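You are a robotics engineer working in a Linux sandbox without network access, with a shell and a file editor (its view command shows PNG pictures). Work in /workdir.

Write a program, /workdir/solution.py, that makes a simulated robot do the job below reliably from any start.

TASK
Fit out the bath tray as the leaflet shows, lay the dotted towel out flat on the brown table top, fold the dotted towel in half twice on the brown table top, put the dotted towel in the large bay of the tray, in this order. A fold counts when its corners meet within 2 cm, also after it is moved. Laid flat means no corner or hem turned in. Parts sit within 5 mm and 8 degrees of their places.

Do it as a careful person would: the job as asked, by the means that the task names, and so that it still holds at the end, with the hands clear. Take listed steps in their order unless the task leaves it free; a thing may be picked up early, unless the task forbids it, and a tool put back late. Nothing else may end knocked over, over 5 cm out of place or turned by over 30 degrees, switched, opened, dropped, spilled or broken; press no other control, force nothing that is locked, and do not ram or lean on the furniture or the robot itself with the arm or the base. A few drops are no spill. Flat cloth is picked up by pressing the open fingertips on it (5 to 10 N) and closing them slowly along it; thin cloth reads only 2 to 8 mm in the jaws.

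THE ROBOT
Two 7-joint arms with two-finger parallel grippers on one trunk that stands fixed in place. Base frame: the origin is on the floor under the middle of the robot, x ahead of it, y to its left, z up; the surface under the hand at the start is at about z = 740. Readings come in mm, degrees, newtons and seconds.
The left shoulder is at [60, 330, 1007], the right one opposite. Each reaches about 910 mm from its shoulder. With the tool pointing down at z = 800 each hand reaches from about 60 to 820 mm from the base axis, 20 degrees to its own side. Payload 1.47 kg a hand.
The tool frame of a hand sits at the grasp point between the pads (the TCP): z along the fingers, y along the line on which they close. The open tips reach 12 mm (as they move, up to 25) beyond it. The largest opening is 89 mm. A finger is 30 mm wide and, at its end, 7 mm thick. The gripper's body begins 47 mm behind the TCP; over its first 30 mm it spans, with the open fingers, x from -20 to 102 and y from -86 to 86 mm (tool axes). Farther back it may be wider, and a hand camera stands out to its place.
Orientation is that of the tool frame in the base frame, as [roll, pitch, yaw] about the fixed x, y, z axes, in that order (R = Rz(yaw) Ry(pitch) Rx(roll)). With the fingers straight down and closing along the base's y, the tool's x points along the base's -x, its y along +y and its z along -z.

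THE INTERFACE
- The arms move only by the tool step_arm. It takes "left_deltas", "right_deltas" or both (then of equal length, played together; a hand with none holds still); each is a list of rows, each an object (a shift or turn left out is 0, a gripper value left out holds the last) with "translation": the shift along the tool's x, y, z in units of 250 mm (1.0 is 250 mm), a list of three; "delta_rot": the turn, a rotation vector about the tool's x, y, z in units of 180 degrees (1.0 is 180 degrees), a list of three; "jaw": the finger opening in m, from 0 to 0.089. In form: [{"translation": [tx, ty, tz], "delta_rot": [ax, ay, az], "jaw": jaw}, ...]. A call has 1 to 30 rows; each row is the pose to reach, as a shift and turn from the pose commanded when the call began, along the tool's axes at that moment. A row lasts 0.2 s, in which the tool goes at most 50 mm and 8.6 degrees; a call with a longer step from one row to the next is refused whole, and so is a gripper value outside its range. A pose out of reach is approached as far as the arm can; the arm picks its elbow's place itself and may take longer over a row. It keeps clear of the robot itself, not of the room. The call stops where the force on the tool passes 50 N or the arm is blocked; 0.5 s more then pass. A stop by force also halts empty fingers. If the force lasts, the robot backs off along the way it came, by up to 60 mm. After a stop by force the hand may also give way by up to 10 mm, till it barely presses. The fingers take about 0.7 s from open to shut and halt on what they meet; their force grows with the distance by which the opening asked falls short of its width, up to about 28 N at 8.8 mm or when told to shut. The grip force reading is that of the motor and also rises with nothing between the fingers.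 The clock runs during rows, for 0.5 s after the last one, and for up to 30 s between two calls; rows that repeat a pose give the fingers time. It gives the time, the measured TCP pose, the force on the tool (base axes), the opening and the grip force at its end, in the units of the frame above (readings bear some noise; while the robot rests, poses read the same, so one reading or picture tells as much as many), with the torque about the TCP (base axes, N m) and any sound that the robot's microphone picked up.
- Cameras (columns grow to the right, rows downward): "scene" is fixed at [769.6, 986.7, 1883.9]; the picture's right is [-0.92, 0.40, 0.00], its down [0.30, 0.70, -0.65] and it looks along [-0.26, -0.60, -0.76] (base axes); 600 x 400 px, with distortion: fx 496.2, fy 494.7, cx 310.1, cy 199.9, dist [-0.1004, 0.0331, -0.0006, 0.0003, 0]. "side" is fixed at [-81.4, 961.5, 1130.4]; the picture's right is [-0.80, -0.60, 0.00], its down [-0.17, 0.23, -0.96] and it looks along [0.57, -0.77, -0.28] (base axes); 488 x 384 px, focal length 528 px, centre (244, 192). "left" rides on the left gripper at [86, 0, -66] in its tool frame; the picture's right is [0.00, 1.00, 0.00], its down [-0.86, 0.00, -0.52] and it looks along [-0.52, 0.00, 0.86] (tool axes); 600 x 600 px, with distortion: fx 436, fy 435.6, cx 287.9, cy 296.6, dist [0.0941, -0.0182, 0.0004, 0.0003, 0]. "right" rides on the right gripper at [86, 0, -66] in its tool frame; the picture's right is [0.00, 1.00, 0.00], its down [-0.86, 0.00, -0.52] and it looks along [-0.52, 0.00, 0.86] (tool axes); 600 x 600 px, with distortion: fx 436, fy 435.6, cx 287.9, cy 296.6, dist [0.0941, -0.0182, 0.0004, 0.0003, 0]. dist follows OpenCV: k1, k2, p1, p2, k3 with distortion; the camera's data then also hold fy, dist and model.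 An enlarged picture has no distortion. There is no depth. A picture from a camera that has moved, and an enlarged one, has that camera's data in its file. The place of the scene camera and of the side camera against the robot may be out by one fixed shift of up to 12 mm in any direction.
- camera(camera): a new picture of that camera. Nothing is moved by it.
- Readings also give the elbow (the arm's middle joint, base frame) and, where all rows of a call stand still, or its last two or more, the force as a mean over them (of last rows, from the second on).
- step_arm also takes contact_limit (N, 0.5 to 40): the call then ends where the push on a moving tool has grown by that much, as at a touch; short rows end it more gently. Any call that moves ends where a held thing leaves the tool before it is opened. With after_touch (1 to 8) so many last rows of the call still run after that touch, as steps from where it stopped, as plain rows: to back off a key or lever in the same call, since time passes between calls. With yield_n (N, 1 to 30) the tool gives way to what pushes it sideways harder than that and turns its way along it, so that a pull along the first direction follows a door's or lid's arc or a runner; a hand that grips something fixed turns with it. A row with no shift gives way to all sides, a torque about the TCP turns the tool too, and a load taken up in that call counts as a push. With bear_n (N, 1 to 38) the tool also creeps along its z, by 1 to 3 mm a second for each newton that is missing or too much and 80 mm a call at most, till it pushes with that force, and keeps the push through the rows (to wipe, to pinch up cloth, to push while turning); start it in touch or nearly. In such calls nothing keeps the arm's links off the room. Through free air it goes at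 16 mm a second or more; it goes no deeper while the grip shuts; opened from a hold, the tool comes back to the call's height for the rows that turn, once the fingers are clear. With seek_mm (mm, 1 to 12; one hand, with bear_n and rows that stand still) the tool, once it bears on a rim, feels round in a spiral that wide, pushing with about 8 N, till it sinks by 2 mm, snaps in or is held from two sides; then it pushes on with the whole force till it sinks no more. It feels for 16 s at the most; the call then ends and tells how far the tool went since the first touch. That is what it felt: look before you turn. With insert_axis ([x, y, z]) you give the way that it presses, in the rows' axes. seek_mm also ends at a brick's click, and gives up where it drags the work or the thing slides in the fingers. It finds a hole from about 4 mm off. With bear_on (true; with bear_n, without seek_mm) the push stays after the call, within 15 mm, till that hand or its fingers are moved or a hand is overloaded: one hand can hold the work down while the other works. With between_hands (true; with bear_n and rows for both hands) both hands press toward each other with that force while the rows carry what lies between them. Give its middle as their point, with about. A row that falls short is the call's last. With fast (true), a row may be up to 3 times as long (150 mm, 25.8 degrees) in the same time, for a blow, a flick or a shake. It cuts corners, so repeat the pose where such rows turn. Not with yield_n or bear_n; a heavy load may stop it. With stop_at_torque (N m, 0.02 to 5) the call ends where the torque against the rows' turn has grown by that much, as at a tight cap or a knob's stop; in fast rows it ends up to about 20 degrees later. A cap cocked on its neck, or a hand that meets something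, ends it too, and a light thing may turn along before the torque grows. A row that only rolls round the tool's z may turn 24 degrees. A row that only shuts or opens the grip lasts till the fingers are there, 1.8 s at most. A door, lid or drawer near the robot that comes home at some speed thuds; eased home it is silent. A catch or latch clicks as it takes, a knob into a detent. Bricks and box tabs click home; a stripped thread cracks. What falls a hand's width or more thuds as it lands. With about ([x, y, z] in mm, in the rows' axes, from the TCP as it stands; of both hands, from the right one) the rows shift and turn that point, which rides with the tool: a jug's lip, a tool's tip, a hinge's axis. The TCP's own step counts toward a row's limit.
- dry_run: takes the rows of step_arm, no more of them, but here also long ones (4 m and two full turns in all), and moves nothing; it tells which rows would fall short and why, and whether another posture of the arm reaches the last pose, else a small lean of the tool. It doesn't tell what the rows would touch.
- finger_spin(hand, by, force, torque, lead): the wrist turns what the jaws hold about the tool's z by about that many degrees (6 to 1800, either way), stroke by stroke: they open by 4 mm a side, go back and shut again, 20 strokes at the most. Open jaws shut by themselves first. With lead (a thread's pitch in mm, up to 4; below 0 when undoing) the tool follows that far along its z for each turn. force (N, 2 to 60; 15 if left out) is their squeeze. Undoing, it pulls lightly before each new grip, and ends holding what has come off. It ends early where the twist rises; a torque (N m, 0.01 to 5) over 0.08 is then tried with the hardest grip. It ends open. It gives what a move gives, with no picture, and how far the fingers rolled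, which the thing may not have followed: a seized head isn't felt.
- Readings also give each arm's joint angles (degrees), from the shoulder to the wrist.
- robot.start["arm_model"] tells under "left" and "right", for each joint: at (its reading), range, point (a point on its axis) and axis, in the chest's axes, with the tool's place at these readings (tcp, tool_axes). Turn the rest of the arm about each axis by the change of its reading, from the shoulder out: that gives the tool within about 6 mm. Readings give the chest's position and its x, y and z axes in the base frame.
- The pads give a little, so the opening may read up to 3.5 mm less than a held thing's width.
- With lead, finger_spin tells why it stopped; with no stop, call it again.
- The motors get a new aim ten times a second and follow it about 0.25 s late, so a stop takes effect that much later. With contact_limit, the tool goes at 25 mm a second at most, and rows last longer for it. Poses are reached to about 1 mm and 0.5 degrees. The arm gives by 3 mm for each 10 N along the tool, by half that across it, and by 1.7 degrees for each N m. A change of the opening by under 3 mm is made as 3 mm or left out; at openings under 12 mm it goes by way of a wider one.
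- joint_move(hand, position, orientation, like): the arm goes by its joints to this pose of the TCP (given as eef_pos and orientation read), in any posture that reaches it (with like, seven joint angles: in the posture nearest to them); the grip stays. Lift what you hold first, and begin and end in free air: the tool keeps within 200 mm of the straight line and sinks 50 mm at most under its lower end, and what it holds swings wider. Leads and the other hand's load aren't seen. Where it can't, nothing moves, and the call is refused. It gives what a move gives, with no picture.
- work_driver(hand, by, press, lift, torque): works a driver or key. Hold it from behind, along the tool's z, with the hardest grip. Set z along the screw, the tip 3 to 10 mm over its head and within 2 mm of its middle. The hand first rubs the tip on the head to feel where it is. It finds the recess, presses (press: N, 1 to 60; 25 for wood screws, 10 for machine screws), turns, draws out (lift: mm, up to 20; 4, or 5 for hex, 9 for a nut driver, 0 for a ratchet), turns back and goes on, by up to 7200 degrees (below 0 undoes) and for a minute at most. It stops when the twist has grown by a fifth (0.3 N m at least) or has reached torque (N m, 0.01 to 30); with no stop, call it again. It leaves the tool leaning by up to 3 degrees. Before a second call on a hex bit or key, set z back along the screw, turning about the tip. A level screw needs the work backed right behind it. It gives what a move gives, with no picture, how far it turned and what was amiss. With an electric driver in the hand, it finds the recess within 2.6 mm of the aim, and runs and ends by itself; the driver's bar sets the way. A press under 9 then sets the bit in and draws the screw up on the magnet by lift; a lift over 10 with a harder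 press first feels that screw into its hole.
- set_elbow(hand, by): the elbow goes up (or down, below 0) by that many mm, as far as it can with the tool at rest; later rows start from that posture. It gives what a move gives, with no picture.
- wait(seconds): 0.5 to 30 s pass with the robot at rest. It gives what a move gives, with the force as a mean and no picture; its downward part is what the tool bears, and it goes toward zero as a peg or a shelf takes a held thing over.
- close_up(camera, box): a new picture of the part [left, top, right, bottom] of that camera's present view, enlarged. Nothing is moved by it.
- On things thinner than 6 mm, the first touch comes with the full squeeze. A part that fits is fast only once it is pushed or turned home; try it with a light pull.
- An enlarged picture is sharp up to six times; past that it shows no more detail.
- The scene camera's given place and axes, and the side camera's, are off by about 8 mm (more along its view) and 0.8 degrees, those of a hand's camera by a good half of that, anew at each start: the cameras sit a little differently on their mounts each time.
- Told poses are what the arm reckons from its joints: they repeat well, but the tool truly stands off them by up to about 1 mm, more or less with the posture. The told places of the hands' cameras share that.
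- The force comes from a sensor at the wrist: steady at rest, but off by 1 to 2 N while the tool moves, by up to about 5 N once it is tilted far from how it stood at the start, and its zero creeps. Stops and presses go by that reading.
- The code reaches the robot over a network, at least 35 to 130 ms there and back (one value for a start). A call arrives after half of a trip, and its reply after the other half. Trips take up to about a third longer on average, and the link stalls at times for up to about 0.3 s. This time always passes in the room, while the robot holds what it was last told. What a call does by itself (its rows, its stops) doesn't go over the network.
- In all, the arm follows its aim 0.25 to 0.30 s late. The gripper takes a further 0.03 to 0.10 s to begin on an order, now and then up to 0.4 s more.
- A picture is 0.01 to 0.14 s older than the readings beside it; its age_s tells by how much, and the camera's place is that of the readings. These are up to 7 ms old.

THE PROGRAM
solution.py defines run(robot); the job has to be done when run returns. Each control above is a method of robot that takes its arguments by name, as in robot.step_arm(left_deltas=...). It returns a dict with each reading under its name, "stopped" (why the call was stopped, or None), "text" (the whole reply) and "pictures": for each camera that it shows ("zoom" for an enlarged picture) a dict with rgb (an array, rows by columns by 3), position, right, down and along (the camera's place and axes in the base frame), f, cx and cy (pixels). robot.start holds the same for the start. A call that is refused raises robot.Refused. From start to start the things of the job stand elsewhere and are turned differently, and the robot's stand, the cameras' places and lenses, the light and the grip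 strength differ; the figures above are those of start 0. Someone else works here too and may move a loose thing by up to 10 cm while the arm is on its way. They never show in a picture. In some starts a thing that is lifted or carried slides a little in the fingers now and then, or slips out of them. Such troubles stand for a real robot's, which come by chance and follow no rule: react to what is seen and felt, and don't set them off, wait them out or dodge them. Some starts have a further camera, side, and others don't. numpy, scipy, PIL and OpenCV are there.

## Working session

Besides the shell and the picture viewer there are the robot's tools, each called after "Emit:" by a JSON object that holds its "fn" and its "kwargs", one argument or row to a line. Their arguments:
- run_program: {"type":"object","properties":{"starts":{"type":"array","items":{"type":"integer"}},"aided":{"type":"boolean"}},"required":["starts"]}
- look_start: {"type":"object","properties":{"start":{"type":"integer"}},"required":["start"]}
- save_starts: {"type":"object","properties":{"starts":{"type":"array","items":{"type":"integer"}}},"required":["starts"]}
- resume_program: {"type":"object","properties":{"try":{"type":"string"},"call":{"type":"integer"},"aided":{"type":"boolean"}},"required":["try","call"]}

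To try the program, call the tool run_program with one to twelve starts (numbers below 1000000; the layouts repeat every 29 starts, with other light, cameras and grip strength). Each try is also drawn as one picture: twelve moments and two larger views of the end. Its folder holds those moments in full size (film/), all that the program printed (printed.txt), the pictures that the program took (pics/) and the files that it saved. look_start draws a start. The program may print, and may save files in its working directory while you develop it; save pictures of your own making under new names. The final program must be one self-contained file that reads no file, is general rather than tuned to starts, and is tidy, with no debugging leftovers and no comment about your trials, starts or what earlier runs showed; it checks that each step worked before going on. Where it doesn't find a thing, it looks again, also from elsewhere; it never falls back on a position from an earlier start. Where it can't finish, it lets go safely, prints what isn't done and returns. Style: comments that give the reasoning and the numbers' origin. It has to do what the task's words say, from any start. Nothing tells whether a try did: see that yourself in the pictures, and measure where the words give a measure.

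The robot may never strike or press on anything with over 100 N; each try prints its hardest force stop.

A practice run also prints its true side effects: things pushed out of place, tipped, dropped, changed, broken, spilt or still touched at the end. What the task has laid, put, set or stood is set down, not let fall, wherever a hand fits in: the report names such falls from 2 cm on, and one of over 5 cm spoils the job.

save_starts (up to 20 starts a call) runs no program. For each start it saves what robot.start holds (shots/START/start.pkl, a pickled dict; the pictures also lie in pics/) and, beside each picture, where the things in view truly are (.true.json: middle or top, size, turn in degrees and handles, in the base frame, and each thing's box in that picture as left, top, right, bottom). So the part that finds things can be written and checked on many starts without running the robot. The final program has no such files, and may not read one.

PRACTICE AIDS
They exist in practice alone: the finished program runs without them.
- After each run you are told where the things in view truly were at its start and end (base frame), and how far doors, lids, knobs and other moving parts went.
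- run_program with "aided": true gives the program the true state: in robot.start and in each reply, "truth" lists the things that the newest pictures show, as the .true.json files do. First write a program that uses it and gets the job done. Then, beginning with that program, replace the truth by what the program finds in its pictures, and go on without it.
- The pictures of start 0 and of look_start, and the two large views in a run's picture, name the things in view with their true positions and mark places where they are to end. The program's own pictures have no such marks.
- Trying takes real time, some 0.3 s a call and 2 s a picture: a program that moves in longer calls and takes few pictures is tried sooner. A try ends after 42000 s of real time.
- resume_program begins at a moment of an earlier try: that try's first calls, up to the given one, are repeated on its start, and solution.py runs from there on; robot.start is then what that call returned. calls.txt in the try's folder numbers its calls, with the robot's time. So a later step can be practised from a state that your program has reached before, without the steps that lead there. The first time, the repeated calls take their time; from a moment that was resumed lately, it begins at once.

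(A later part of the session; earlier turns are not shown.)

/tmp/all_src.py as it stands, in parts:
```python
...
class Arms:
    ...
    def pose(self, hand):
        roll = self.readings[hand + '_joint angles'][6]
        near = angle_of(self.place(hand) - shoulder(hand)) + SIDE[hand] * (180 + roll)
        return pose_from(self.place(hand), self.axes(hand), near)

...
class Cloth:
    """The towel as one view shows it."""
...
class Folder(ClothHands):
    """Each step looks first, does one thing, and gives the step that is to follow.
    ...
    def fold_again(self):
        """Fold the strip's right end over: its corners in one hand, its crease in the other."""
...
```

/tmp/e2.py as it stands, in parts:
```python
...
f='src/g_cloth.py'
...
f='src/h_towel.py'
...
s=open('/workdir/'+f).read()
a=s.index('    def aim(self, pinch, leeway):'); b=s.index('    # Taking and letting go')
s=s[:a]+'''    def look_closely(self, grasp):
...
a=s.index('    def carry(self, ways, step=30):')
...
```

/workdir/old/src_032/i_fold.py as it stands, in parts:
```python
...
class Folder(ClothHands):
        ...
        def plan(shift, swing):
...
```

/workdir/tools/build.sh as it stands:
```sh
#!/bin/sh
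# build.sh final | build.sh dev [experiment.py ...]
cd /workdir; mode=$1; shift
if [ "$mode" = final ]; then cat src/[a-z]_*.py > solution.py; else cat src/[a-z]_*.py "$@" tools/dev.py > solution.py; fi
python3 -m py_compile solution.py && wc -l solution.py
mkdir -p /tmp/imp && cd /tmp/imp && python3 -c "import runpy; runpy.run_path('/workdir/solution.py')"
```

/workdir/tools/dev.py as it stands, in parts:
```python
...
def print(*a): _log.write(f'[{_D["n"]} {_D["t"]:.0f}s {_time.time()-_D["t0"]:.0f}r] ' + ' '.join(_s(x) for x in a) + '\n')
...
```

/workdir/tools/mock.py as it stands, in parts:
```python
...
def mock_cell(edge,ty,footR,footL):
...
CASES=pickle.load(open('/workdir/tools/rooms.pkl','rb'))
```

```bash
cd /workdir && cat src/e_cell.py
```

```text
# ---------------------------------------------------------------------------------------------
# What stands where, and how to move and look among it
# ---------------------------------------------------------------------------------------------

PARTS = (SOAP, DISH, GREEN, ORANGE, PLAIN, STAND)   # easiest first: each one found is masked out
SHOULDERS = grid([135], [*range(-330, -200, 30), *range(210, 331, 30)], range(950, 1071, 30))
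PLATE = grid(range(30, 151, 10), range(-330, 331, 10), [TABLE])  # on which the arms stand

# Camera places and forward leans from which the hands see the table, well above the leaflet.
LOOKOUTS = {'left': [((520, 330, 1220), 20), ((420, 480, 1180), 20), ((740, 420, 1200), 26),
                     ((700, 160, 1200), 26)],
            'right': [((520, -330, 1220), 20), ((720, -200, 1200), 32)]}
MORE_LOOKOUTS = {'left': [((560, 560, 1150), 20), ((430, 120, 1150), 20), ((760, 300, 1120), 42)],
                 'right': [((500, -60, 1150), 20), ((620, -440, 1150), 26)]}


def camera_pose(hand, eye, heading, lean):
    """The pose that puts the hand's camera at `eye`."""
    pose = np.array([*eye, heading, *lean], float)
    return in_range(hand, shifted(pose, -tool_axes(pose) @ LENS))


def hand_blocks(opening):
    """Blocks round the fingertips, fingers, knuckles, body, camera and wrist (tool axes)."""
    tip, half = tip_length(opening), opening / 2
    return np.array([[(-15, -half - 12, tip - 40), (15, half + 12, tip)],
                     [(-18, -half - 24, tip - 55), (18, half + 24, tip - 40)],
                     [(-18, -half - 42, -110), (18, half + 42, tip - 55)],
                     [(-25, -55, -110), (40, 55, -47)],
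                     [(40, -27, -110), (108, 27, -47)],
                     [(-48, -48, -300), (60, 48, -110)]])


def hand_parts(pose, opening):
    """Points all over each of those blocks."""
    return [pose[:3] + grid(*np.linspace(low, high, 6).T) @ tool_axes(pose).T
            for low, high in hand_blocks(opening)]


def clearance(pose, opening, points, floor=True):
    """The least gap between the hand and these points, or between its body and the table."""
    axes, blocks = tool_axes(pose), hand_blocks(opening)
    local = (points - pose[:3]) @ axes
    outside = np.maximum(blocks[:, :1] - local, local - blocks[:, 1:])
    lowest = pose[2] + (blocks[1:] * axes[2]).min(1).sum(1).min()
    return min(norm(np.maximum(outside, 0)).min(initial=500), lowest - TABLE * floor)


class Cell(Arms):
    """The robot with its picture of the table."""

    def __init__(self, robot):
        super().__init__(robot)
        self.cameras = {hand: Camera() for hand in SIDE}
        self.things = {}                    # by shape, as last seen
        self.loads = {}                     # by hand: the part it holds, in the tool's axes
        self.lost = {}                      # by shape: where a missing part last was
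        self.leaflet = self.walls = np.empty((0, 3))
        self.heap = np.empty((0, 3))        # points over the crumpled towel
        self.table_edge = None

    # Moving ------------------------------------------------------------------------------------

    def obstacles(self, *but):
        skins = [thing.skin for shape, thing in self.things.items() if shape not in but]
        return np.vstack([SHOULDERS, self.leaflet, self.walls, *skins])

    def hand_parts(self, hand):
        return hand_parts(self.pose(hand), self.opening(hand))

    def load_at(self, hand, pose):
        load, axes = self.loads[hand], tool_axes(pose)
        return Thing(load.shape, pose[:3] + axes @ load.centre, axes @ load.axes)

    def routes(self, hand, start, goal):
        """Ways from one pose to another: straight, then ever higher and farther round.

        With a load, round is better than over: what slips from low down mostly stays standing.
        """
        yield [goal]
        detours = ((0, 0), (-100, 0), (-50, 120), (-200, 0), (-50, 250), (80, 120), (100, 0))
        dislike = 5 if hand in self.loads else 0.5
        ways = sorted(itertools.product(detours, (0, 20, 45, 90, 150)),
                      key=lambda way: norm(way[0]) + dislike * way[1])
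        for (ahead, aside), rise in ways:
            height = max(start[2], goal[2]) + rise
            first, last = lifted_to(start, height), lifted_to(goal, height)
            middle = (first[:3] + last[:3]) / 2 + [ahead, SIDE[hand] * aside, 0]
            detour = [np.array([*middle, *end[3:]]) for end in (first, last)] if ahead else []
            yield [shifted((start + goal) / 2, [ahead, SIDE[hand] * aside, rise]), goal]
            yield [first, *detour, last, goal]
            if detour:
                yield [*detour, goal]

    def travel(self, hand, goal, opening=None):
        """Go through free air, by the first route that keeps the hand and its load clear."""
        self.mind_elbow(hand)
        points = np.vstack([self.obstacles(), *self.hand_parts(OTHER[hand])])
        tree, heap = cKDTree(points), cKDTree(self.heap)
        widest = max(self.opening(hand), opening or 0)

        def gap(pose):
            if not 2 < spare_reach(hand, pose) < 518 or abs(wrist_roll(hand, pose)) > 175:
                return -50.0
            # If need be, the towel may be brushed.
            gaps = [clearance(pose, widest, points), clearance(pose, widest, self.heap) + 2]
            if hand in self.loads:
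                load = self.load_at(hand, pose)
                gaps += [tree.query(load.skin)[0].min(), heap.query(load.skin)[0].min() + 2,
                         load.skin[:, 2].min() - TABLE,
                         load.centre[0] - self.table_edge]      # never over the floor
            return min(gaps)

        start = self.pose(hand)
        ends = [(end[:3], max(gap(end) - 2, 1)) for end in (start, goal)]

        def room(pose):
            """The share of the wanted gap; that is 16, but less close to a cramped end."""
            return gap(pose) / min(16, *(had + norm(pose[:3] - end) / 10 for end, had in ends))

        best = (0, None)
        for route in self.routes(hand, start, goal):
            poses = [pose for a, b in zip([start, *route], route)
                     for pose in np.linspace(a, b, int(abs(b - a).max() / 20) + 2)[1:]]
            shares = list(itertools.takewhile(lambda share: share > best[0], map(room, poses)))
            if len(shares) == len(poses):
                best = (min(shares), route)
            if best[0] >= 1:
                break
        if best[1] is None:
            raise Trouble(f'there is no clear way for the {hand} hand')
        self.move({hand: best[1]}, opening=opening)

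    def park(self, hand):
        """Wait out on the arm's own side, out of the other hand's way and sight."""
        tray = self.things[TRAY].centre[1]
        place = at_height((380, tray - 140) if hand == 'right' else
                          (min(self.table_edge + 60, 380), max(tray + 890, 540)), 1020)
        if norm(place - self.place(hand)) > 20:
            roll = np.clip(wrist_roll(hand, self.pose(hand)), -120, 120)
            heading = angle_of(place - shoulder(hand)) + SIDE[hand] * (180 + roll)
            self.travel(hand, np.array([*place, heading, 0, 0]), OPEN)
            if abs(self.readings[hand + '_joint angles'][2]) > 25:      # the upper arm is twisted
                with contextlib.suppress(Trouble):
                    self.by_joints(hand, self.pose(hand))

    # Looking -----------------------------------------------------------------------------------

    def look(self, hand):
        camera = self.cameras[hand]
        picture = self.call('camera', camera=hand)['pictures'][hand]
        view = View(picture, camera, self.place(hand), self.axes(hand), self.opening(hand))
        if camera.table_tones is None:
            # The upper half of the first view is mostly table, and what lies on it is paler.
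            pixels = tones(blur(view.rgb[:300], 2)).reshape(-1, 3)
            camera.table_tones = np.median(pixels[pixels[:, 2] < np.quantile(pixels[:, 2], 0.7)], 0)
        return view

    def look_from(self, hand, eye, lean):
        self.travel(hand, camera_pose(hand, eye, 180, (lean, 0)), OPEN)
        return self.look(hand)

    def scan(self, hand, lookouts):
        self.park(OTHER[hand])
        return [self.look_from(hand, *lookout) for lookout in lookouts[hand]]

    def look_at(self, hand, point, distance, heading, slant=31):
        """View a point from about this heading, `slant` degrees off the vertical."""
        points = np.vstack([self.obstacles(), self.heap, *self.hand_parts(OTHER[hand])])
        changes = grid(np.arange(-180, 180, 15), (0, -15, 15, -30), (0, 60, 120))
        for spin, tip, farther in sorted(changes, key=lambda change: abs(change) @ [1, 2, 0.5]):
            ahead = toward(heading + spin)
            way = toward(slant + tip)
            eye = point - (distance + farther) * np.array([*ahead * way[1], -way[0]])
            pose = camera_pose(hand, eye, heading + spin, ahead * (slant + tip - 31))
            if reachable(hand, pose) and clearance(pose, OPEN, points) > 20:
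                self.travel(hand, pose, OPEN)
                return self.look(hand)
        raise Trouble(f'the {hand} hand cannot get a view of {np.round(point)}')

    def covers(self, shape):
        """What may hide part of this shape from a camera above, or be taken for it."""
        known = self.things.get(shape)
        top = known.skin[:, 2].max() if known else TABLE
        others = [thing.skin for thing in self.things.values() if thing.shape not in (shape, TRAY)]
        others += [self.things[TRAY].world(wall) for wall in TRAY_WALLS]
        loads = [self.load_at(hand, self.pose(hand)).skin for hand in self.loads]
        pictured = [] if known else [self.leaflet]
        return [skin for skin in others if skin[:, 2].max() > top + 3] + loads + pictured

    def recheck(self, view, shape):
        """Update a thing from this view, as it may have been moved; tells if it was found.

        The tray's many parallel edges also match a little way off, so its place is kept while
        it still fits there.
        """
        known, covers = self.things[shape], self.covers(shape)
        if shape is TRAY:
            thing = confirm(view, known, 2, covers, STILL, 0.3)
            if is_sure(thing, 1.3):
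                return True
        else:
            thing = confirm(view, known, 15, covers)
        if not is_sure(thing, 1.6):
            guess, step = known, 2.5 if shape is TRAY else 1.3
            for radius in (130, 40):
                guess = search(view, guess, radius, min(known.period / 2, 45), step, covers)
            guess = confirm(view, guess, 8, covers)
            thing = best_of([thing, guess]) if is_sure(guess) else thing
        if not is_sure(thing, 0.4 if norm(thing.centre - known.centre) < 4 else 1):
            return False
        for part in list(self.things.values()):
            if shape is TRAY and part.sunk:
                self.things[part.shape] = part.riding(known, thing)
        self.things[shape] = thing
        return True

    def view_tray(self, heading=165):
        """A fresh picture of the narrow bays from end to end, which also updates the tray."""
        self.park('left')
        for distance in (290, 420):
            view = self.look_at('right', self.things[TRAY].world([10, 75, 35]), distance, heading)
            if self.recheck(view, TRAY):
                return view
        raise Trouble('the tray is no longer where it was')

    def matches(self, views, shape, rests):
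        """Likely places of a missing part anywhere on the table, the best first."""
        guesses = [Thing.on_table(shape, (self.table_edge + 330, 100), rest) for rest in rests]
        found = [seek(view, guess, np.array([330, 680]), self.covers(shape))
                 for view, guess in itertools.product(views, guesses)]
        return sorted((each for each in found if is_sure(each, 0.7)), key=lambda each: -each.score)

    def examine(self, shape, place):
        """Look for a missing part near this place; tells if it was found.

        One picture fits several ways of resting, but only the true one fits from all sides.
        """
        hand = 'left' if place[1] > 0 else 'right'
        self.park(OTHER[hand])
        views = self.circle_over(hand, at_height(place, TABLE + 20), 310)
        covers = self.covers(shape)
        in_tray = (abs(self.things[TRAY].local(place)) < TRAY.size / 2)[:2].all()
        on_towel = norm((self.heap - place)[:, :2]).min(initial=99) < 30
        lifts = (0, 6, 14, 24) if on_towel else (0, 6) if in_tray else [0]
        found = []
        for view, rest, lift in itertools.product(views[::2], shape.rests, lifts):
            thing = seek(view, Thing.on_table(shape, place, rest).moved(lift * UP), 120, covers)
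            if is_sure(thing, 0.6):
                thing.score = np.mean([confirm(each, thing, 2, covers, STILL).score
                                       for each in views])
                found.append(thing)
        if is_sure(best_of(found), 0.9):
            self.things[shape] = best_of(found)
        return shape in self.things

    def find(self, shape):
        """Look for a missing part where it last was, then all over the table."""
        def places():
            if shape in self.lost:
                yield self.lost.pop(shape)
            for lookouts in (LOOKOUTS, MORE_LOOKOUTS):
                views = self.scan('right', lookouts) + self.scan('left', lookouts)
                found = self.matches(views, shape, shape.rests)
                for _ in range(3):
                    yield from (each.centre for each in found[:1])
                    found = [each for each in found if norm(each.centre - found[0].centre) > 90]

        for place in places():
            with contextlib.suppress(Trouble):
                if self.examine(shape, place):
                    return
        raise Trouble(f'the {shape.name} was not found')

    def calibrate(self, views, shapes):
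        """Find how the camera truly sits on the hand: things stay put while the hand turns.

        Each view is first matched by itself, and at several heights: at a wrong scale, the two
        edges of a wall get mixed up.
        """
        sightings = []
        for view, shape in itertools.product(views, shapes):
            known, covers = self.things[shape], self.covers(shape)
            if Sighting(view, known, 1).share_in_sight > 0.45:
                thing = best_of(confirm(view, known.moved(rise * UP), 35, covers, FLOATING, 0.45)
                                for rise in ((-14, -7, 0, 7, 14) if shape is TRAY else [0]))
                if is_sure(thing):
                    sightings.append(Sighting(view, thing, 1.2, covers))
        for slack in (10, 2, 0.7, 0.7) if sightings else ():
            things = [self.things[shape] for shape in shapes]
            self.things.update(zip(shapes, adjust(sightings, things, RESTING, view.camera, slack)))
            if slack < 1:
                sightings = [Sighting(each.view, self.things[each.thing.shape], 1.2,
                                      self.covers(each.thing.shape)) for each in sightings]

    def circle_over(self, hand, point, distance):
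        """Views of one point from headings that lie far apart."""
        bearing = angle_of(point - shoulder(hand))
        return [self.look_at(hand, point, distance, bearing + SIDE[hand] * (180 + roll))
                for roll in (-140, -70, 10)]

    def straighten(self):
        """Go up to the first lookouts by the joints: elbows up, and the last joints mid-range."""
        self.glide({hand: lifted_to(self.pose(hand), 1100) for hand in SIDE}, opening=OPEN)
        for hand in sorted(SIDE, key=lambda hand: SIDE[hand] * self.place(hand)[1]):
            eye, lean = LOOKOUTS[hand][0]
            self.by_joints(hand, camera_pose(hand, eye, 180, (lean, 0)))

    def survey(self):
        """Find the tray, the table's edge, the leaflet and the parts, and calibrate the cameras."""
        self.straighten()
        views = {hand: [self.look_from(hand, *lookout) for lookout in LOOKOUTS[hand]]
                 for hand in ('right', 'left')}
        self.find_tray(views['right'])
        tray = self.things[TRAY]
        every = views['left'] + views['right']
        self.note_room(every)
        for shape in PARTS:
            part = best_of(self.matches(views['left'], shape, [UPRIGHT]))
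            if is_sure(part):
                self.things[shape] = part

        parts = [shape for shape in PARTS if shape in self.things]
        if parts:
            handy = min((self.things[shape].centre for shape in parts),
                        key=lambda centre: norm(centre[:2] - (480, 330)))
            self.calibrate(views['left'] + self.circle_over('left', handy, 290), parts)
        self.park('left')
        close = self.circle_over('right', tray.world([0, 80, 21]), 215)
        self.calibrate(views['right'] + close, [TRAY])
        self.note_room(every)
        for shape in PARTS:
            if shape not in self.things:
                with contextlib.suppress(Trouble):
                    self.find(shape)

    def note_room(self, views):
        """The room's walls may stand just behind the 690 deep table and close right of the tray."""
        tray = self.things[TRAY]
        self.table_edge = find_table_edge(views, tray)
        back, side, heights = self.table_edge + 700, tray.centre[1] - 370, range(740, 1400, 40)
        self.walls = np.vstack([grid([back], np.arange(side, 800, 40), heights),
                                grid(np.arange(100, back, 40), [side], heights)])
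        self.find_leaflet(views)
        self.note_heap(views)

    def find_tray(self, views):
        more = (self.look_from('right', *lookout) for lookout in MORE_LOOKOUTS['right'])
        for view in itertools.chain(views, more):
            tray = search(view, Thing.on_table(TRAY, view.eye, UPRIGHT), 240, 180, 3)
            self.things[TRAY] = confirm(view, tray, 12)
            if is_sure(confirm(view, tray, 12, freedom=FLOATING)):
                return
        raise Trouble('the tray was not found')

    def find_leaflet(self, views):
        low, high = np.array([self.table_edge, -600]), np.array([self.table_edge + 690, 600])
        more = ([self.look_from(hand, *lookout) for lookout in MORE_LOOKOUTS[hand]]
                for hand in SIDE)
        for extra in itertools.chain([[]], more):
            views += extra
            leaflet = find_leaflet(views, low, high, [self.things[TRAY].skin])
            if leaflet is not None:
                self.leaflet = leaflet
                return
        raise Trouble('the leaflet was not found')

    def note_heap(self, views):
        """Mark where the crumpled towel lies: it rises to some 70 mm in its middle."""
        votes = 0
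        for view in views:
            plan = Plan(view, (self.table_edge, -600), (1000, 600), TABLE + 15, 1.5, [self.leaflet])
            votes = votes + plan.seen * (dotted_ground(plan) - 0.45)
        count, labels, stats, _ = cv2.connectedComponentsWithStats((votes > 0).astype(np.uint8))
        if count > 1:
            towel = labels == 1 + stats[1:, cv2.CC_STAT_AREA].argmax()
            towel = cv2.morphologyEx(towel.astype(np.uint8), cv2.MORPH_CLOSE, disc(14))
            depth = cv2.distanceTransform(cv2.dilate(towel, disc(3)), cv2.DIST_L2, 3)[::7, ::7]
            heights = TABLE + np.minimum(10 + 1.5 * plan.step * depth, 70)
            self.heap = at_height(plan.xy[::7, ::7], heights)[depth > 0]
```

```bash
cd /workdir && cat tools/mock.py | head -80; sh tools/build.sh dev && python3 tools/mocktest.py 0 1 4
```

```text
"""kinematic stand-in for the robot: catches coding errors and infeasible plans before a long run"""
exec(open('/workdir/tools/vload.py').read())
class Mock:
    class Refused(Exception): pass
    def __init__(s, edge, ty):
        s.p={'left':np.array([460,270,1031,180,0,0.]),'right':np.array([460,-270,1031,-180,0,0.])}; s.w={h:88.7 for h in SIDE}; s.t=0; s.n=0
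        s.towel=(np.array([edge+175,ty+260]),3,(320,410)); s.spans=[]; s.log=[]
        s.start=s.reply(); s.start['pictures']={}
    def reply(s,stopped=None):
        r={'stopped':stopped,'time_s':s.t,'text':''}
        for h,p in s.p.items():
            r.update({h+'_eef_pos':p[:3].tolist(),h+'_orientation':Rotation.from_matrix(tool_axes(p)).as_euler('xyz',degrees=True).tolist(),h+'_gripper_width':s.w[h],h+'_contact_force':[0,0,3],h+'_finger_force':0,h+'_elbow':(shoulder(h)+[0,0,297]).tolist(),h+'_joint angles':[0]*6+[wrist_roll(h,p)]})
        return r
    def step_arm(s,contact_limit=None,**k):
        base={h:s.p[h].copy() for h in SIDE if h+'_deltas' in k}; s.t+=.6; s.n+=1
        for i in range(len(k[next(iter(base))+'_deltas'])):
            s.t+=.2
            for h,b in base.items():
                row=k[h+'_deltas'][i]; A=tool_axes(b)
                q=pose_from(b[:3]+A@np.array(row.get('translation',[0,0,0]))*250,A@turn(np.array(row.get('delta_rot',[0,0,0]))*180),s.p[h][3])
                ang=np.degrees(Rotation.from_matrix(tool_axes(q)@tool_axes(s.p[h]).T).magnitude())
                if norm((q-s.p[h])[:3])>50*(1+2*k.get('fast',0)) or ang>8.6*(1+2*k.get('fast',0)): raise s.Refused(f'row {i} too long')
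                if not 0<spare_reach(h,q)<520 or abs(wrist_roll(h,q))>172: s.log.append(f'call {s.n} {h} {q.round()} spare {spare_reach(h,q):.0f} roll {wrist_roll(h,q):.0f}')
                s.p[h]=q
                if 'jaw' in row: s.w[h]=max(row['jaw']*1000,2.5)
            g=clearance(s.p['left'],s.w['left'],np.vstack(hand_parts(s.p['right'],s.w['right'])),floor=False)
            if g<8: s.log.append(f'call {s.n} hands {g:.0f} {s.p["left"].round()} {s.p["right"].round()} {s.w}')
            W={h:(p[:3]-247*tool_axes(p)[:,2]) for h,p in s.p.items()}; g=min(norm((np.linspace(W[h],shoulder(h))-W[OTHER[h]])[:,:2]).min() for h in SIDE)
            if g<118: s.log.append(f'call {s.n} arms {g:.0f} {s.p["left"].round()} {s.p["right"].round()}')
            for h in base:
                g=clearance(s.p[h],s.w[h],np.vstack([s.cell.obstacles(),PLATE]),floor=s.p[h][0]>s.cell.table_edge+35)
                if g<2: s.log.append(f'call {s.n} {h} {s.p[h].round()} gap {g:.0f}')
            if contact_limit and len(base)==2 and s.spans and norm((s.p['left']-s.p['right'])[:3])>s.spans[0]: s.spans.pop(0); return s.reply('touch')
            if contact_limit and any(s.p[h][2]-tip_length(s.w[h])<TABLE+2 for h in base): return s.reply('touch')
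        return s.reply()
    def joint_move(s,hand,position,orientation,like):
        s.p[hand]=in_range(hand,pose_from(position,Rotation.from_euler('xyz',orientation,degrees=True).as_matrix(),0)); return s.reply()
    def wait(s,seconds): return s.reply()
    def camera(s,camera):
        p=s.p[camera]; A=tool_axes(p); pic=dict(position=p[:3]+A@LENS,right=A@[0,1,0],down=A@[-.857,0,-.515],along=A@[-.515,0,.857],f=436,cx=300,cy=300)
        x,y=np.meshgrid(*[(np.arange(1200)+.5-600)/872]*2); d=x[...,None]*pic['right']+y[...,None]*pic['down']+pic['along']
        P=(pic['position']+d*((743-pic['position'][2])/np.minimum(d[...,2:],-.01)))[...,:2]-s.towel[0]
        v=P@toward(s.towel[1])+s.towel[2][0]/2; u=P@toward(s.towel[1]+90)+s.towel[2][1]/2
        inside=(u>0)&(v>0)&(v<s.towel[2][0])&(u<s.towel[2][1]); odd=u//13.666%2
        dot=(np.hypot(u%13.666-6.83,(v+6.83*odd)%13.666-6.83)<3.3)&(v>3.5)&(v<s.towel[2][0]-3.5)
        im=np.where(inside[...,None],np.where(dot[...,None],[30,45,95],[235,230,215]),[130,92,70]).astype(np.uint8)
        pic['rgb']=cv2.GaussianBlur(cv2.resize(im,(600,600),interpolation=cv2.INTER_AREA),(0,0),.6)
        r=s.reply(); r['pictures']={camera:pic}; return r
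def mock_cell(edge,ty,footR,footL):
    r=Mock(edge,ty); c=r.cell=Cell(r); c.table_edge=edge; c.things[TRAY]=Thing(TRAY,[edge+180,ty-143,761],np.eye(3))
    for st in LEAFLET_STEPS: c.things[st[0]]=Fitter(c).seat(*st)
    a,b=np.add(footR,[edge,ty]),np.add(footL,[edge,ty]); sh,ac=grid(np.linspace(0,1,22),np.linspace(-212,212,30)).T
    c.leaflet=np.vstack([np.stack([sh*155,ac,sh*265],1),np.stack([sh*193,ac,0*sh],1)])@turn(UP*(angle_of(b-a)-90)).T+at_height((a+b)/2,TABLE)
    c.walls=np.vstack([grid([edge+700], np.arange(ty-513, 800, 40), range(740,1400,40)),grid(np.arange(100, edge+700, 40), [ty-513], range(740,1400,40))])
    c.heap=at_height([r.towel[0]],760)
    for cam in c.cameras.values(): cam.table_tones=tones(np.array([130,92,70.]))
    return r,c
CASES=pickle.load(open('/workdir/tools/rooms.pkl','rb'))
2778 solution.py
## 0 (295.0, -107.0) [630.  33.] [ 15. 140.] cpu 0.5 [45, 45]w [44, 44] [45, 0]
   FAIL fold2 ['tbf', 'take_by_faces', 'onto_side'] the towel has moved[0] sim 154 cpu 9
## 1 (345.0, -157.0) [683.   3.] [ 18. 160.] cpu 0.4 [45, 45]w [44, 44] [45, 0]
   FAIL fold2 ['tbf', 'take_by_faces', 'onto_side'] the towel has moved[25] sim 167 cpu 9
## 4 (395.0, -257.0) [721. -57.] [  6. 200.] cpu 0.4 [45, 45]w [44, 44] [45, 0]
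   FAIL fold2 ['tbf', 'take_by_faces', 'onto_side'] the towel has moved[35] sim 171 cpu 10
```

```bash
cd /workdir && cat src/a_rig.py && cat tools/dev.py
```

```text
"""Fit out the bath tray, lay the dotted towel flat, fold it twice and stow it in the tray.

Everything is found with the two hand cameras: the fixed cameras stand anywhere in the room
and are often hidden by the arms. Lengths are in mm, angles in degrees, forces in N, and
places are in the base frame unless a comment says otherwise.
"""
import contextlib
import itertools

import cv2
import numpy as np
from scipy.optimize import least_squares
from scipy.spatial import cKDTree
from scipy.spatial.transform import Rotation

TABLE = 740.0                       # height of the table top, from the robot's description
SIDE = {'left': 1, 'right': -1}     # sign of y on each arm's own side
OTHER = {'left': 'right', 'right': 'left'}
UP = np.array([0.0, 0.0, 1.0])
OPEN = 89.0                         # the largest finger opening


class Trouble(Exception):
    """A step did not work; the caller looks again and tries anew."""


# A picture that shows nothing of use can also upset the arithmetic of a fit.
TROUBLES = (Trouble, ValueError, cv2.error)


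# ---------------------------------------------------------------------------------------------
# Geometry
# ---------------------------------------------------------------------------------------------

def norm(vector):
    return np.linalg.norm(vector, axis=-1)


def unit(vector):
    vector = np.asarray(vector, float)
    return vector / (norm(vector)[..., None] + 1e-12)


def angle_of(vector):
    return np.degrees(np.arctan2(vector[1], vector[0]))


def toward(angle):
    """The level unit vector(s) at this angle from the base's x."""
    return np.stack([np.cos(np.radians(angle)), np.sin(np.radians(angle))], -1)


def wrap(angle, period=360):
    return (angle + period / 2) % period - period / 2


def turn(vector):
    """Rotation matrix for a rotation vector in degrees."""
    return cv2.Rodrigues(np.radians(np.asarray(vector, float)))[0]


def at_height(xy, z):
    """Level point(s), or the x and y of 3-D ones, put at height z."""
    xy = np.asarray(xy, float)[..., :2]
    return np.concatenate([xy, np.broadcast_to(z, xy.shape[:-1])[..., None]], -1)


def grid(*axes):
    return np.stack(np.meshgrid(*axes, indexing='ij'), -1).reshape(-1, len(axes)).astype(float)


# ---------------------------------------------------------------------------------------------
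# The arms
#
# A pose is [x, y, z, heading, lean x, lean y]. The heading is the direction of the tool's -x
# (the way the hand camera looks) with the fingers down; the lean then tips the fingers toward
# the base's x and y. Headings are not wrapped: they follow the last joint through its range.
# ---------------------------------------------------------------------------------------------

def tool_axes(pose):
    return turn([pose[5], -pose[4], 0]) @ turn(UP * pose[3]) @ np.diag([-1.0, 1.0, -1.0])


def pose_from(place, axes, near):
    """The pose with these tool axes whose heading is within half a turn of `near`."""
    lean = unit(axes[:2, 2]) * np.degrees(np.arccos(np.clip(-axes[2, 2], -1, 1)))
    heading = angle_of(-turn([-lean[1], lean[0], 0]) @ axes[:, 0])
    return np.array([*place, near + wrap(heading - near), *lean])


def shifted(pose, shift):
    return np.array([*(np.asarray(pose[:3]) + shift), *pose[3:]])


def lifted_to(pose, z):
    return np.array([pose[0], pose[1], z, *pose[3:]])


def tip_length(opening):
    """How far the tips reach past the TCP: they swing on 55 mm links, from 12 (open) to 25."""
    return np.sqrt(55 ** 2 - (opening / 2 - 9) ** 2) - 30


def shoulder(hand):
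    return np.array([60.0, SIDE[hand] * 330.0, 1007.0])


def wrist_roll(hand, pose):
    """About the last joint's angle; it is 0 with the camera on the side away from the shoulder."""
    return SIDE[hand] * (pose[3] - angle_of(pose[:3] - shoulder(hand))) - 180


def in_range(hand, pose):
    """The same pose, with the heading that lies within the last joint's one turn."""
    pose = np.array(pose, float)
    roll = wrist_roll(hand, pose)
    pose[3] += SIDE[hand] * (wrap(roll) - roll)
    return pose


def spare_reach(hand, pose):
    """How much farther the arm could stretch.

    From arm_model: the wrist's centre lies 247 behind the TCP and 76 to the shoulder's side of
    the tool's axis, and upper arm and forearm are 649 long together.
    """
    along = tool_axes(pose)[:, 2]
    back = shoulder(hand) - (pose[:3] - 247 * along)
    return 649 - norm(back - 76 * unit(back - along * (back @ along)))


def reachable(hand, pose):
    """Neither stretched out nor folded up, and 10 degrees short of the last joint's stops."""
    return 5 < spare_reach(hand, pose) < 505 and abs(wrist_roll(hand, pose)) < 165


class Arms:
    """Moves the hands through poses and keeps the latest readings."""

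    def __init__(self, robot):
        self.robot = robot
        self.readings = robot.start

    def call(self, control, **arguments):
        try:
            reply = getattr(self.robot, control)(**arguments)
        except self.robot.Refused as refusal:
            raise Trouble(f'{control} was refused: {refusal}') from refusal
        if 'left_eef_pos' in reply:
            self.readings = reply
        return reply

    def place(self, hand):
        return np.array(self.readings[hand + '_eef_pos'])

    def axes(self, hand):
        angles = self.readings[hand + '_orientation']
        return Rotation.from_euler('xyz', angles, degrees=True).as_matrix()

    def opening(self, hand):
        return self.readings[hand + '_gripper_width']

    def force(self, hand):
        return np.array(self.readings[hand + '_contact_force'])

    def pose(self, hand):
        roll = self.readings[hand + '_joint angles'][6]
        near = angle_of(self.place(hand) - shoulder(hand)) + SIDE[hand] * (180 + roll)
        return pose_from(self.place(hand), self.axes(hand), near)

    def row(self, hand, pose, opening):
        axes = self.axes(hand)
        spin = Rotation.from_matrix(axes.T @ tool_axes(pose)).as_rotvec() / np.pi
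        row = {'translation': ((pose[:3] - self.place(hand)) @ axes / 250).tolist(),
               'delta_rot': spin.tolist()}
        if opening is not None:
            row['jaw'] = float(opening) / 1000
        return row

    def play(self, paths, openings, **options):
        """Run one pose a row, 30 rows a call; gives the reason if the robot stopped early."""
        for first in range(0, len(openings), 30):
            part = slice(first, first + 30)
            rows = {hand + '_deltas': [self.row(hand, *aim)
                                       for aim in zip(path[part], openings[part])]
                    for hand, path in paths.items()}
            stopped = self.call('step_arm', **rows, **options)['stopped']
            if stopped:
                return stopped
        return None

    def glide(self, ways, step=45.0, opening=None, **options):
        """Move each hand in straight lines through its poses, the hands keeping in step.

        A row may go 50 mm and 8.6 degrees; the rest is room for the gap between the measured
        and the commanded pose.
        """
        ways = {hand: np.vstack([self.pose(hand), way]) for hand, way in ways.items()}
        legs = np.diff(list(ways.values()), axis=1)
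        counts = np.maximum(norm(legs[..., :3]) / step,
                            (abs(legs[..., 3]) + norm(legs[..., 4:])) / 7.7).max(0)
        marks = np.concatenate([[0], np.cumsum(np.floor(counts) + 1)])
        ticks = np.arange(1, marks[-1] + 1)
        paths = {hand: np.stack([np.interp(ticks, marks, column) for column in way.T], 1)
                 for hand, way in ways.items()}
        return self.play(paths, [opening] * len(ticks), **options)

    def move(self, ways, **options):
        """Glide, and insist on arriving."""
        stopped = self.glide(ways, **options)
        if stopped:
            raise Trouble(f'the move was stopped: {stopped}')
        for hand, way in ways.items():
            if norm(np.atleast_2d(way)[-1, :3] - self.place(hand)) > 12:
                raise Trouble(f'the {hand} hand fell short')

    def by_joints(self, hand, pose):
        """Go to a pose, or stay at it, with the elbow upright over the shoulder."""
        angles = Rotation.from_matrix(tool_axes(pose)).as_euler('xyz', degrees=True)
        bearing = -SIDE[hand] * angle_of(pose[:3] - shoulder(hand))
        self.call('joint_move', hand=hand, position=pose[:3].tolist(), orientation=angles.tolist(),
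                  like=[float(bearing), -20, 0, 110, 0, 70, float(wrist_roll(hand, pose))])

    def mind_elbow(self, hand):
        """As the hand turns, its elbow drifts sideways and down, toward whatever stands there."""
        aside = toward(angle_of(self.place(hand) - shoulder(hand)) + 90)
        if abs((self.readings[hand + '_elbow'] - shoulder(hand))[:2] @ aside) > 120:
            with contextlib.suppress(Trouble):
                self.call('set_elbow', hand=hand, by=300)

    def grip(self, opening, *hands):
        self.call('step_arm', **{hand + '_deltas': [{'jaw': opening / 1000}] for hand in hands})

# ---- development logging (never part of the final file)
import os as _os, sys as _sys, time as _time, pickle as _pickle, traceback as _tb
START = int(_os.getcwd().split('start')[-1].split('_')[0]) if 'start' in _os.getcwd() else 0
_log = open('log.txt', 'w', buffering=1); _D = dict(n=0, truth=None, t0=_time.time(), t=0, views=0, cell=None)
np.set_printoptions(precision=1, suppress=True, linewidth=250)
_NAMES = {'bottle stand': STAND, 'blue soap dish': DISH, 'yuzu soap': SOAP, 'small body wash bottle': GREEN, 'small conditioner bottle': PLAIN, 'small shampoo bottle': ORANGE, 'cypress bath tray': TRAY}
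def _s(a):
    if isinstance(a, Thing): return f'<{a.shape.name} {_s(a.centre)} y{a.yaw:.1f} t{np.degrees(np.arccos(np.clip(a.axes[2,2],-1,1))):.1f} s{a.score:.2f}>'
    if isinstance(a, (Solid, Bottle)): return a.name
    if isinstance(a, Tip): return f'<{"pt" if a.hems is None else "C" + "-+"[int(np.linalg.det(a.hems) > 0)]} {a.place[0]:.0f},{a.place[1]:.0f} a{angle_of(a.inward):.0f} s{a.score:.2f} f{a.free:.1f}>'
    if isinstance(a, Pinch): return f'{a.hand}:[{_s(a.tip)},{a.facing:.0f}] {a.opening:.0f}'
    if isinstance(a, Scoop): return f'{a.hand}:S[{_s(a.tip)},{a.facing:.0f}] l{a.lean} b{a.bite:.0f}'
    if isinstance(a, View): return f'view{a.number}'
    if isinstance(a, np.ndarray): return f'array{a.shape}' if a.size > 24 else _s(a.tolist())
    if isinstance(a, (list, tuple)): return '[' + ','.join(_s(x) for x in a) + ']'
    if isinstance(a, dict): return '{' + ','.join(f'{_s(k)}:{_s(v)}' for k, v in a.items()) + '}'
    if isinstance(a, (float, np.floating)): return f'{a:.1f}'
    return str(a)[:300] if not isinstance(a, str) else a
def print(*a): _log.write(f'[{_D["n"]} {_D["t"]:.0f}s {_time.time()-_D["t0"]:.0f}r] ' + ' '.join(_s(x) for x in a) + '\n')
def true(name):
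    for t in _D['truth'] or ():
        if t['name'] == name or _NAMES.get(t['name']) is name: return t
def _tr(shape):
    t = true(shape)
    return f"true{_s(t['centre'])} y{t['yaw']+90} t{t['tilt']}" if t else ''
def _wrap(owner, name, after=None, quiet=False):
    f = getattr(owner, name)
    def g(self, *a, **k):
        if not quiet: print('>', name, *a, *([k] if k else []))
        r = f(self, *a, **k)
        if after: after(self, r, *a, **k)
        return r
    setattr(owner, name, g)
def _called(self, r, control, **k):
    _D['n'] += 1; _D['t'] = r.get('time_s', _D['t']); _D['cell'] = self
    if r.get('truth'): _D['truth'] = r['truth']
    if _time.time() - _D['t0'] > globals().get('LIMIT', 1e9): raise RuntimeError('dev time limit')
    if control != 'camera':
        hs = [h for h in SIDE if h + '_deltas' in k or k.get('hand') == h]
        print('  .', control[:5], *[f"{h[0]}{len(k.get(h+'_deltas',[]))} {_s(self.pose(h))} F{_s(self.force(h))} w{self.opening(h)} g{self.readings[h+'_finger_force']:.0f} q{[round(v) for v in self.readings[h+'_joint angles']]}".replace(', ', ',') for h in hs])
        for h in getattr(self, 'loads', ()):
            t = true(self.loads[h].shape)
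            if t: print('  . load off', (np.array(t['centre']) - self.load_at(h, self.pose(h)).centre) @ self.axes(h), 'tilt', t['tilt'])
    if r.get('stopped'): print('  . stopped:', r['stopped'][:90])
    if 'seek_mm' in k: print('  seek:', r['text'][-260:].replace(chr(10), ' '))
def _looked(self, v, hand):
    v.number = _D['views']; _D['views'] += 1
    _os.makedirs('views', exist_ok=True)
    pic = dict(v.picture); pic['rgb'] = cv2.imencode('.png', pic['rgb'])[1]
    _pickle.dump(dict(pic=pic, hand=hand, pos=self.place(hand), rot=self.axes(hand), w=self.opening(hand), mount=v.camera.mount, tones=v.camera.table_tones, truth=_D['truth'], n=_D['n'],
                      things={k.name: (t.centre, t.axes) for k, t in self.things.items()}, loads={h: (t.shape.name, t.centre, t.axes) for h, t in self.loads.items()}), open(f'views/{v.number}.pkl', 'wb'))
    print('  look', hand, v)
def save_state(cell):
    _pickle.dump(dict(cams={h: (c.mount, c.table_tones) for h, c in cell.cameras.items()}, things={k.name: (t.centre, t.axes) for k, t in cell.things.items()}, leaflet=cell.leaflet, heap=cell.heap, edge=cell.table_edge), open('state.pkl', 'wb'))
def load_state(cell, f):
    s = _pickle.load(open(f, 'rb')); by = {k.name: k for k in _NAMES.values()}
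    for h, (m, t) in s['cams'].items(): cell.cameras[h].mount, cell.cameras[h].table_tones = m, t
    cell.things = {by[n]: Thing(by[n], *v) for n, v in s['things'].items()}; cell.leaflet, cell.heap, cell.table_edge = s['leaflet'], s['heap'], s['edge']
_wrap(Arms, 'call', _called, True); _wrap(Cell, 'look', _looked, True)
_wrap(Cell, 'recheck', lambda s, r, v, k: print('  recheck', r, s.things[k], _tr(k)), True)
_wrap(Cell, 'matches', lambda s, r, v, k, rests: print('  matches', k, r[:4], _tr(k)), True)
_wrap(Cell, 'examine', lambda s, r, k, p: print('  examined', k, s.things.get(k), _tr(k)))
_wrap(Cell, 'survey', lambda s, r: (save_state(s), print('surveyed', {h: c.mount for h, c in s.cameras.items()}, 'edge', s.table_edge, 'leaflet', s.leaflet[[0, 29], :2], *[f'\n      {_s(t)} {_tr(k)}' for k, t in s.things.items()])))
for _n in ('pick', 'set_down', 'insert', 'plan_tipping', 'recover'): _wrap(Fitter, _n)
_wrap(Fitter, 'lower', lambda s, r, *a: print('  lowered to', r), True)
_wrap(Fitter, 'fit_out', lambda s, r: (save_state(s.cell), print('FITTED')), True)
_wrap(Fitter, 'is_seated', lambda s, r, step: print('SEATED' if r else 'NOT SEATED', s.seat(*step), _tr(step[0])), True)
_confirm = confirm
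def confirm(view, guess, radius, covers=(), freedom=RESTING, least=0.6):
    t = _confirm(view, guess, radius, covers, freedom, least)
    if freedom is not RESTING or least in (0.1, 0.4): print('  confirm', view, t, 'shift', t.centre - guess.centre, _tr(t.shape))
    return t
def _tw():
    t = true('dotted towel'); return f"{_s(np.array(t['own_corners']).astype(int))} open {t['lies_open']} top {t.get('top_z')} " + str({k: v for k, v in t.items() if k not in ('name', 'centre', 'corners', 'own_corners', 'lies_open', 'top_z', 'box')} or '') if t else ''
_wrap(Folder, 'overview', lambda s, r, *a: print('TOP', r.plan.view, f'area {r.area / LONG / SHORT:.3f}', _tw(), 'frame', np.array([t.place for t in r.frame()]).round().astype(int), 'sides', r.sides().round().astype(int), 'blunt', [round(t.missing) for t in r.frame()], 'tips', r.tips()[:4]), True)
_wrap(Folder, 'close_on', lambda s, r, p: print('PINCHED', {p.hand: s.cell.opening(p.hand)}))
_wrap(Folder, 'stretch', lambda s, r: print('STRETCHED', r, {h: s.cell.opening(h) for h in s.holds}), True)
_wrap(Folder, 'find_room', lambda s, r: (save_state(s.cell), print('ROOM', r, r - [s.cell.table_edge + SHORT, s.cell.things[TRAY].centre[1] + 143])), True)
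for _n in ('take', 'take_by_faces', 'withdraw', 'let_go', 'recover', 'spread', 'smooth', 'iron', 'slide', 'draw_out', 'lay_open', 'fold', 'fold_again', 'unfold', 'stow', 'inspect'): _wrap(Folder, _n)
#HOOKS
_run = run
def run(robot):
    _D['truth'] = robot.start.get('truth')
    try: _run(robot)
    except Exception: print(_tb.format_exc()); _sys.stdout.write('EXC\n')
    print('END')
```

```bash
cd /workdir && cat > /tmp/t1.py <<'EOF'
exec(open('/workdir/tools/mock.py').read())
case=CASES[1]
r,c=mock_cell(*case); f=Folder(c)
r.towel=(np.array([c.table_edge+100,f.corner[1]+205]),0.5,(160,410))
_s=f.slide
def slide(c_,s_,*a):
    _s(c_,s_,*a); r.towel=(r.towel[0]+list(s_.values())[0][-1],*r.towel[1:])
f.slide=slide
_o=Cloth.onto_side
def o(s,tip,n):
    im=s.plan.view.rgb.astype(np.uint8)[...,::-1]
    m=(s.mask*120+s.plan.seen*100).astype(np.uint8); m=cv2.resize(cv2.cvtColor(m,cv2.COLOR_GRAY2BGR),(600,600))
    cv2.imwrite('/tmp/v/a.png',np.hstack([im,m])); print(tip.place,n,c.pose('right'),s.plan.low, s.outline[~s.cut].min(0), s.outline[~s.cut].max(0)); return _o(s,tip,n)
Cloth.onto_side=o
f.centre=r.towel[0]
try: f.fold_again()
except Exception as e: print(e)
EOF
python3 /tmp/t1.py
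```

```text
[307.     4.95] 350.0 [323.    19.92 849.96   0.     0.    45.  ] [213.   -85.05] [301.8    2.55] [340.8  131.55]
the towel has moved
```

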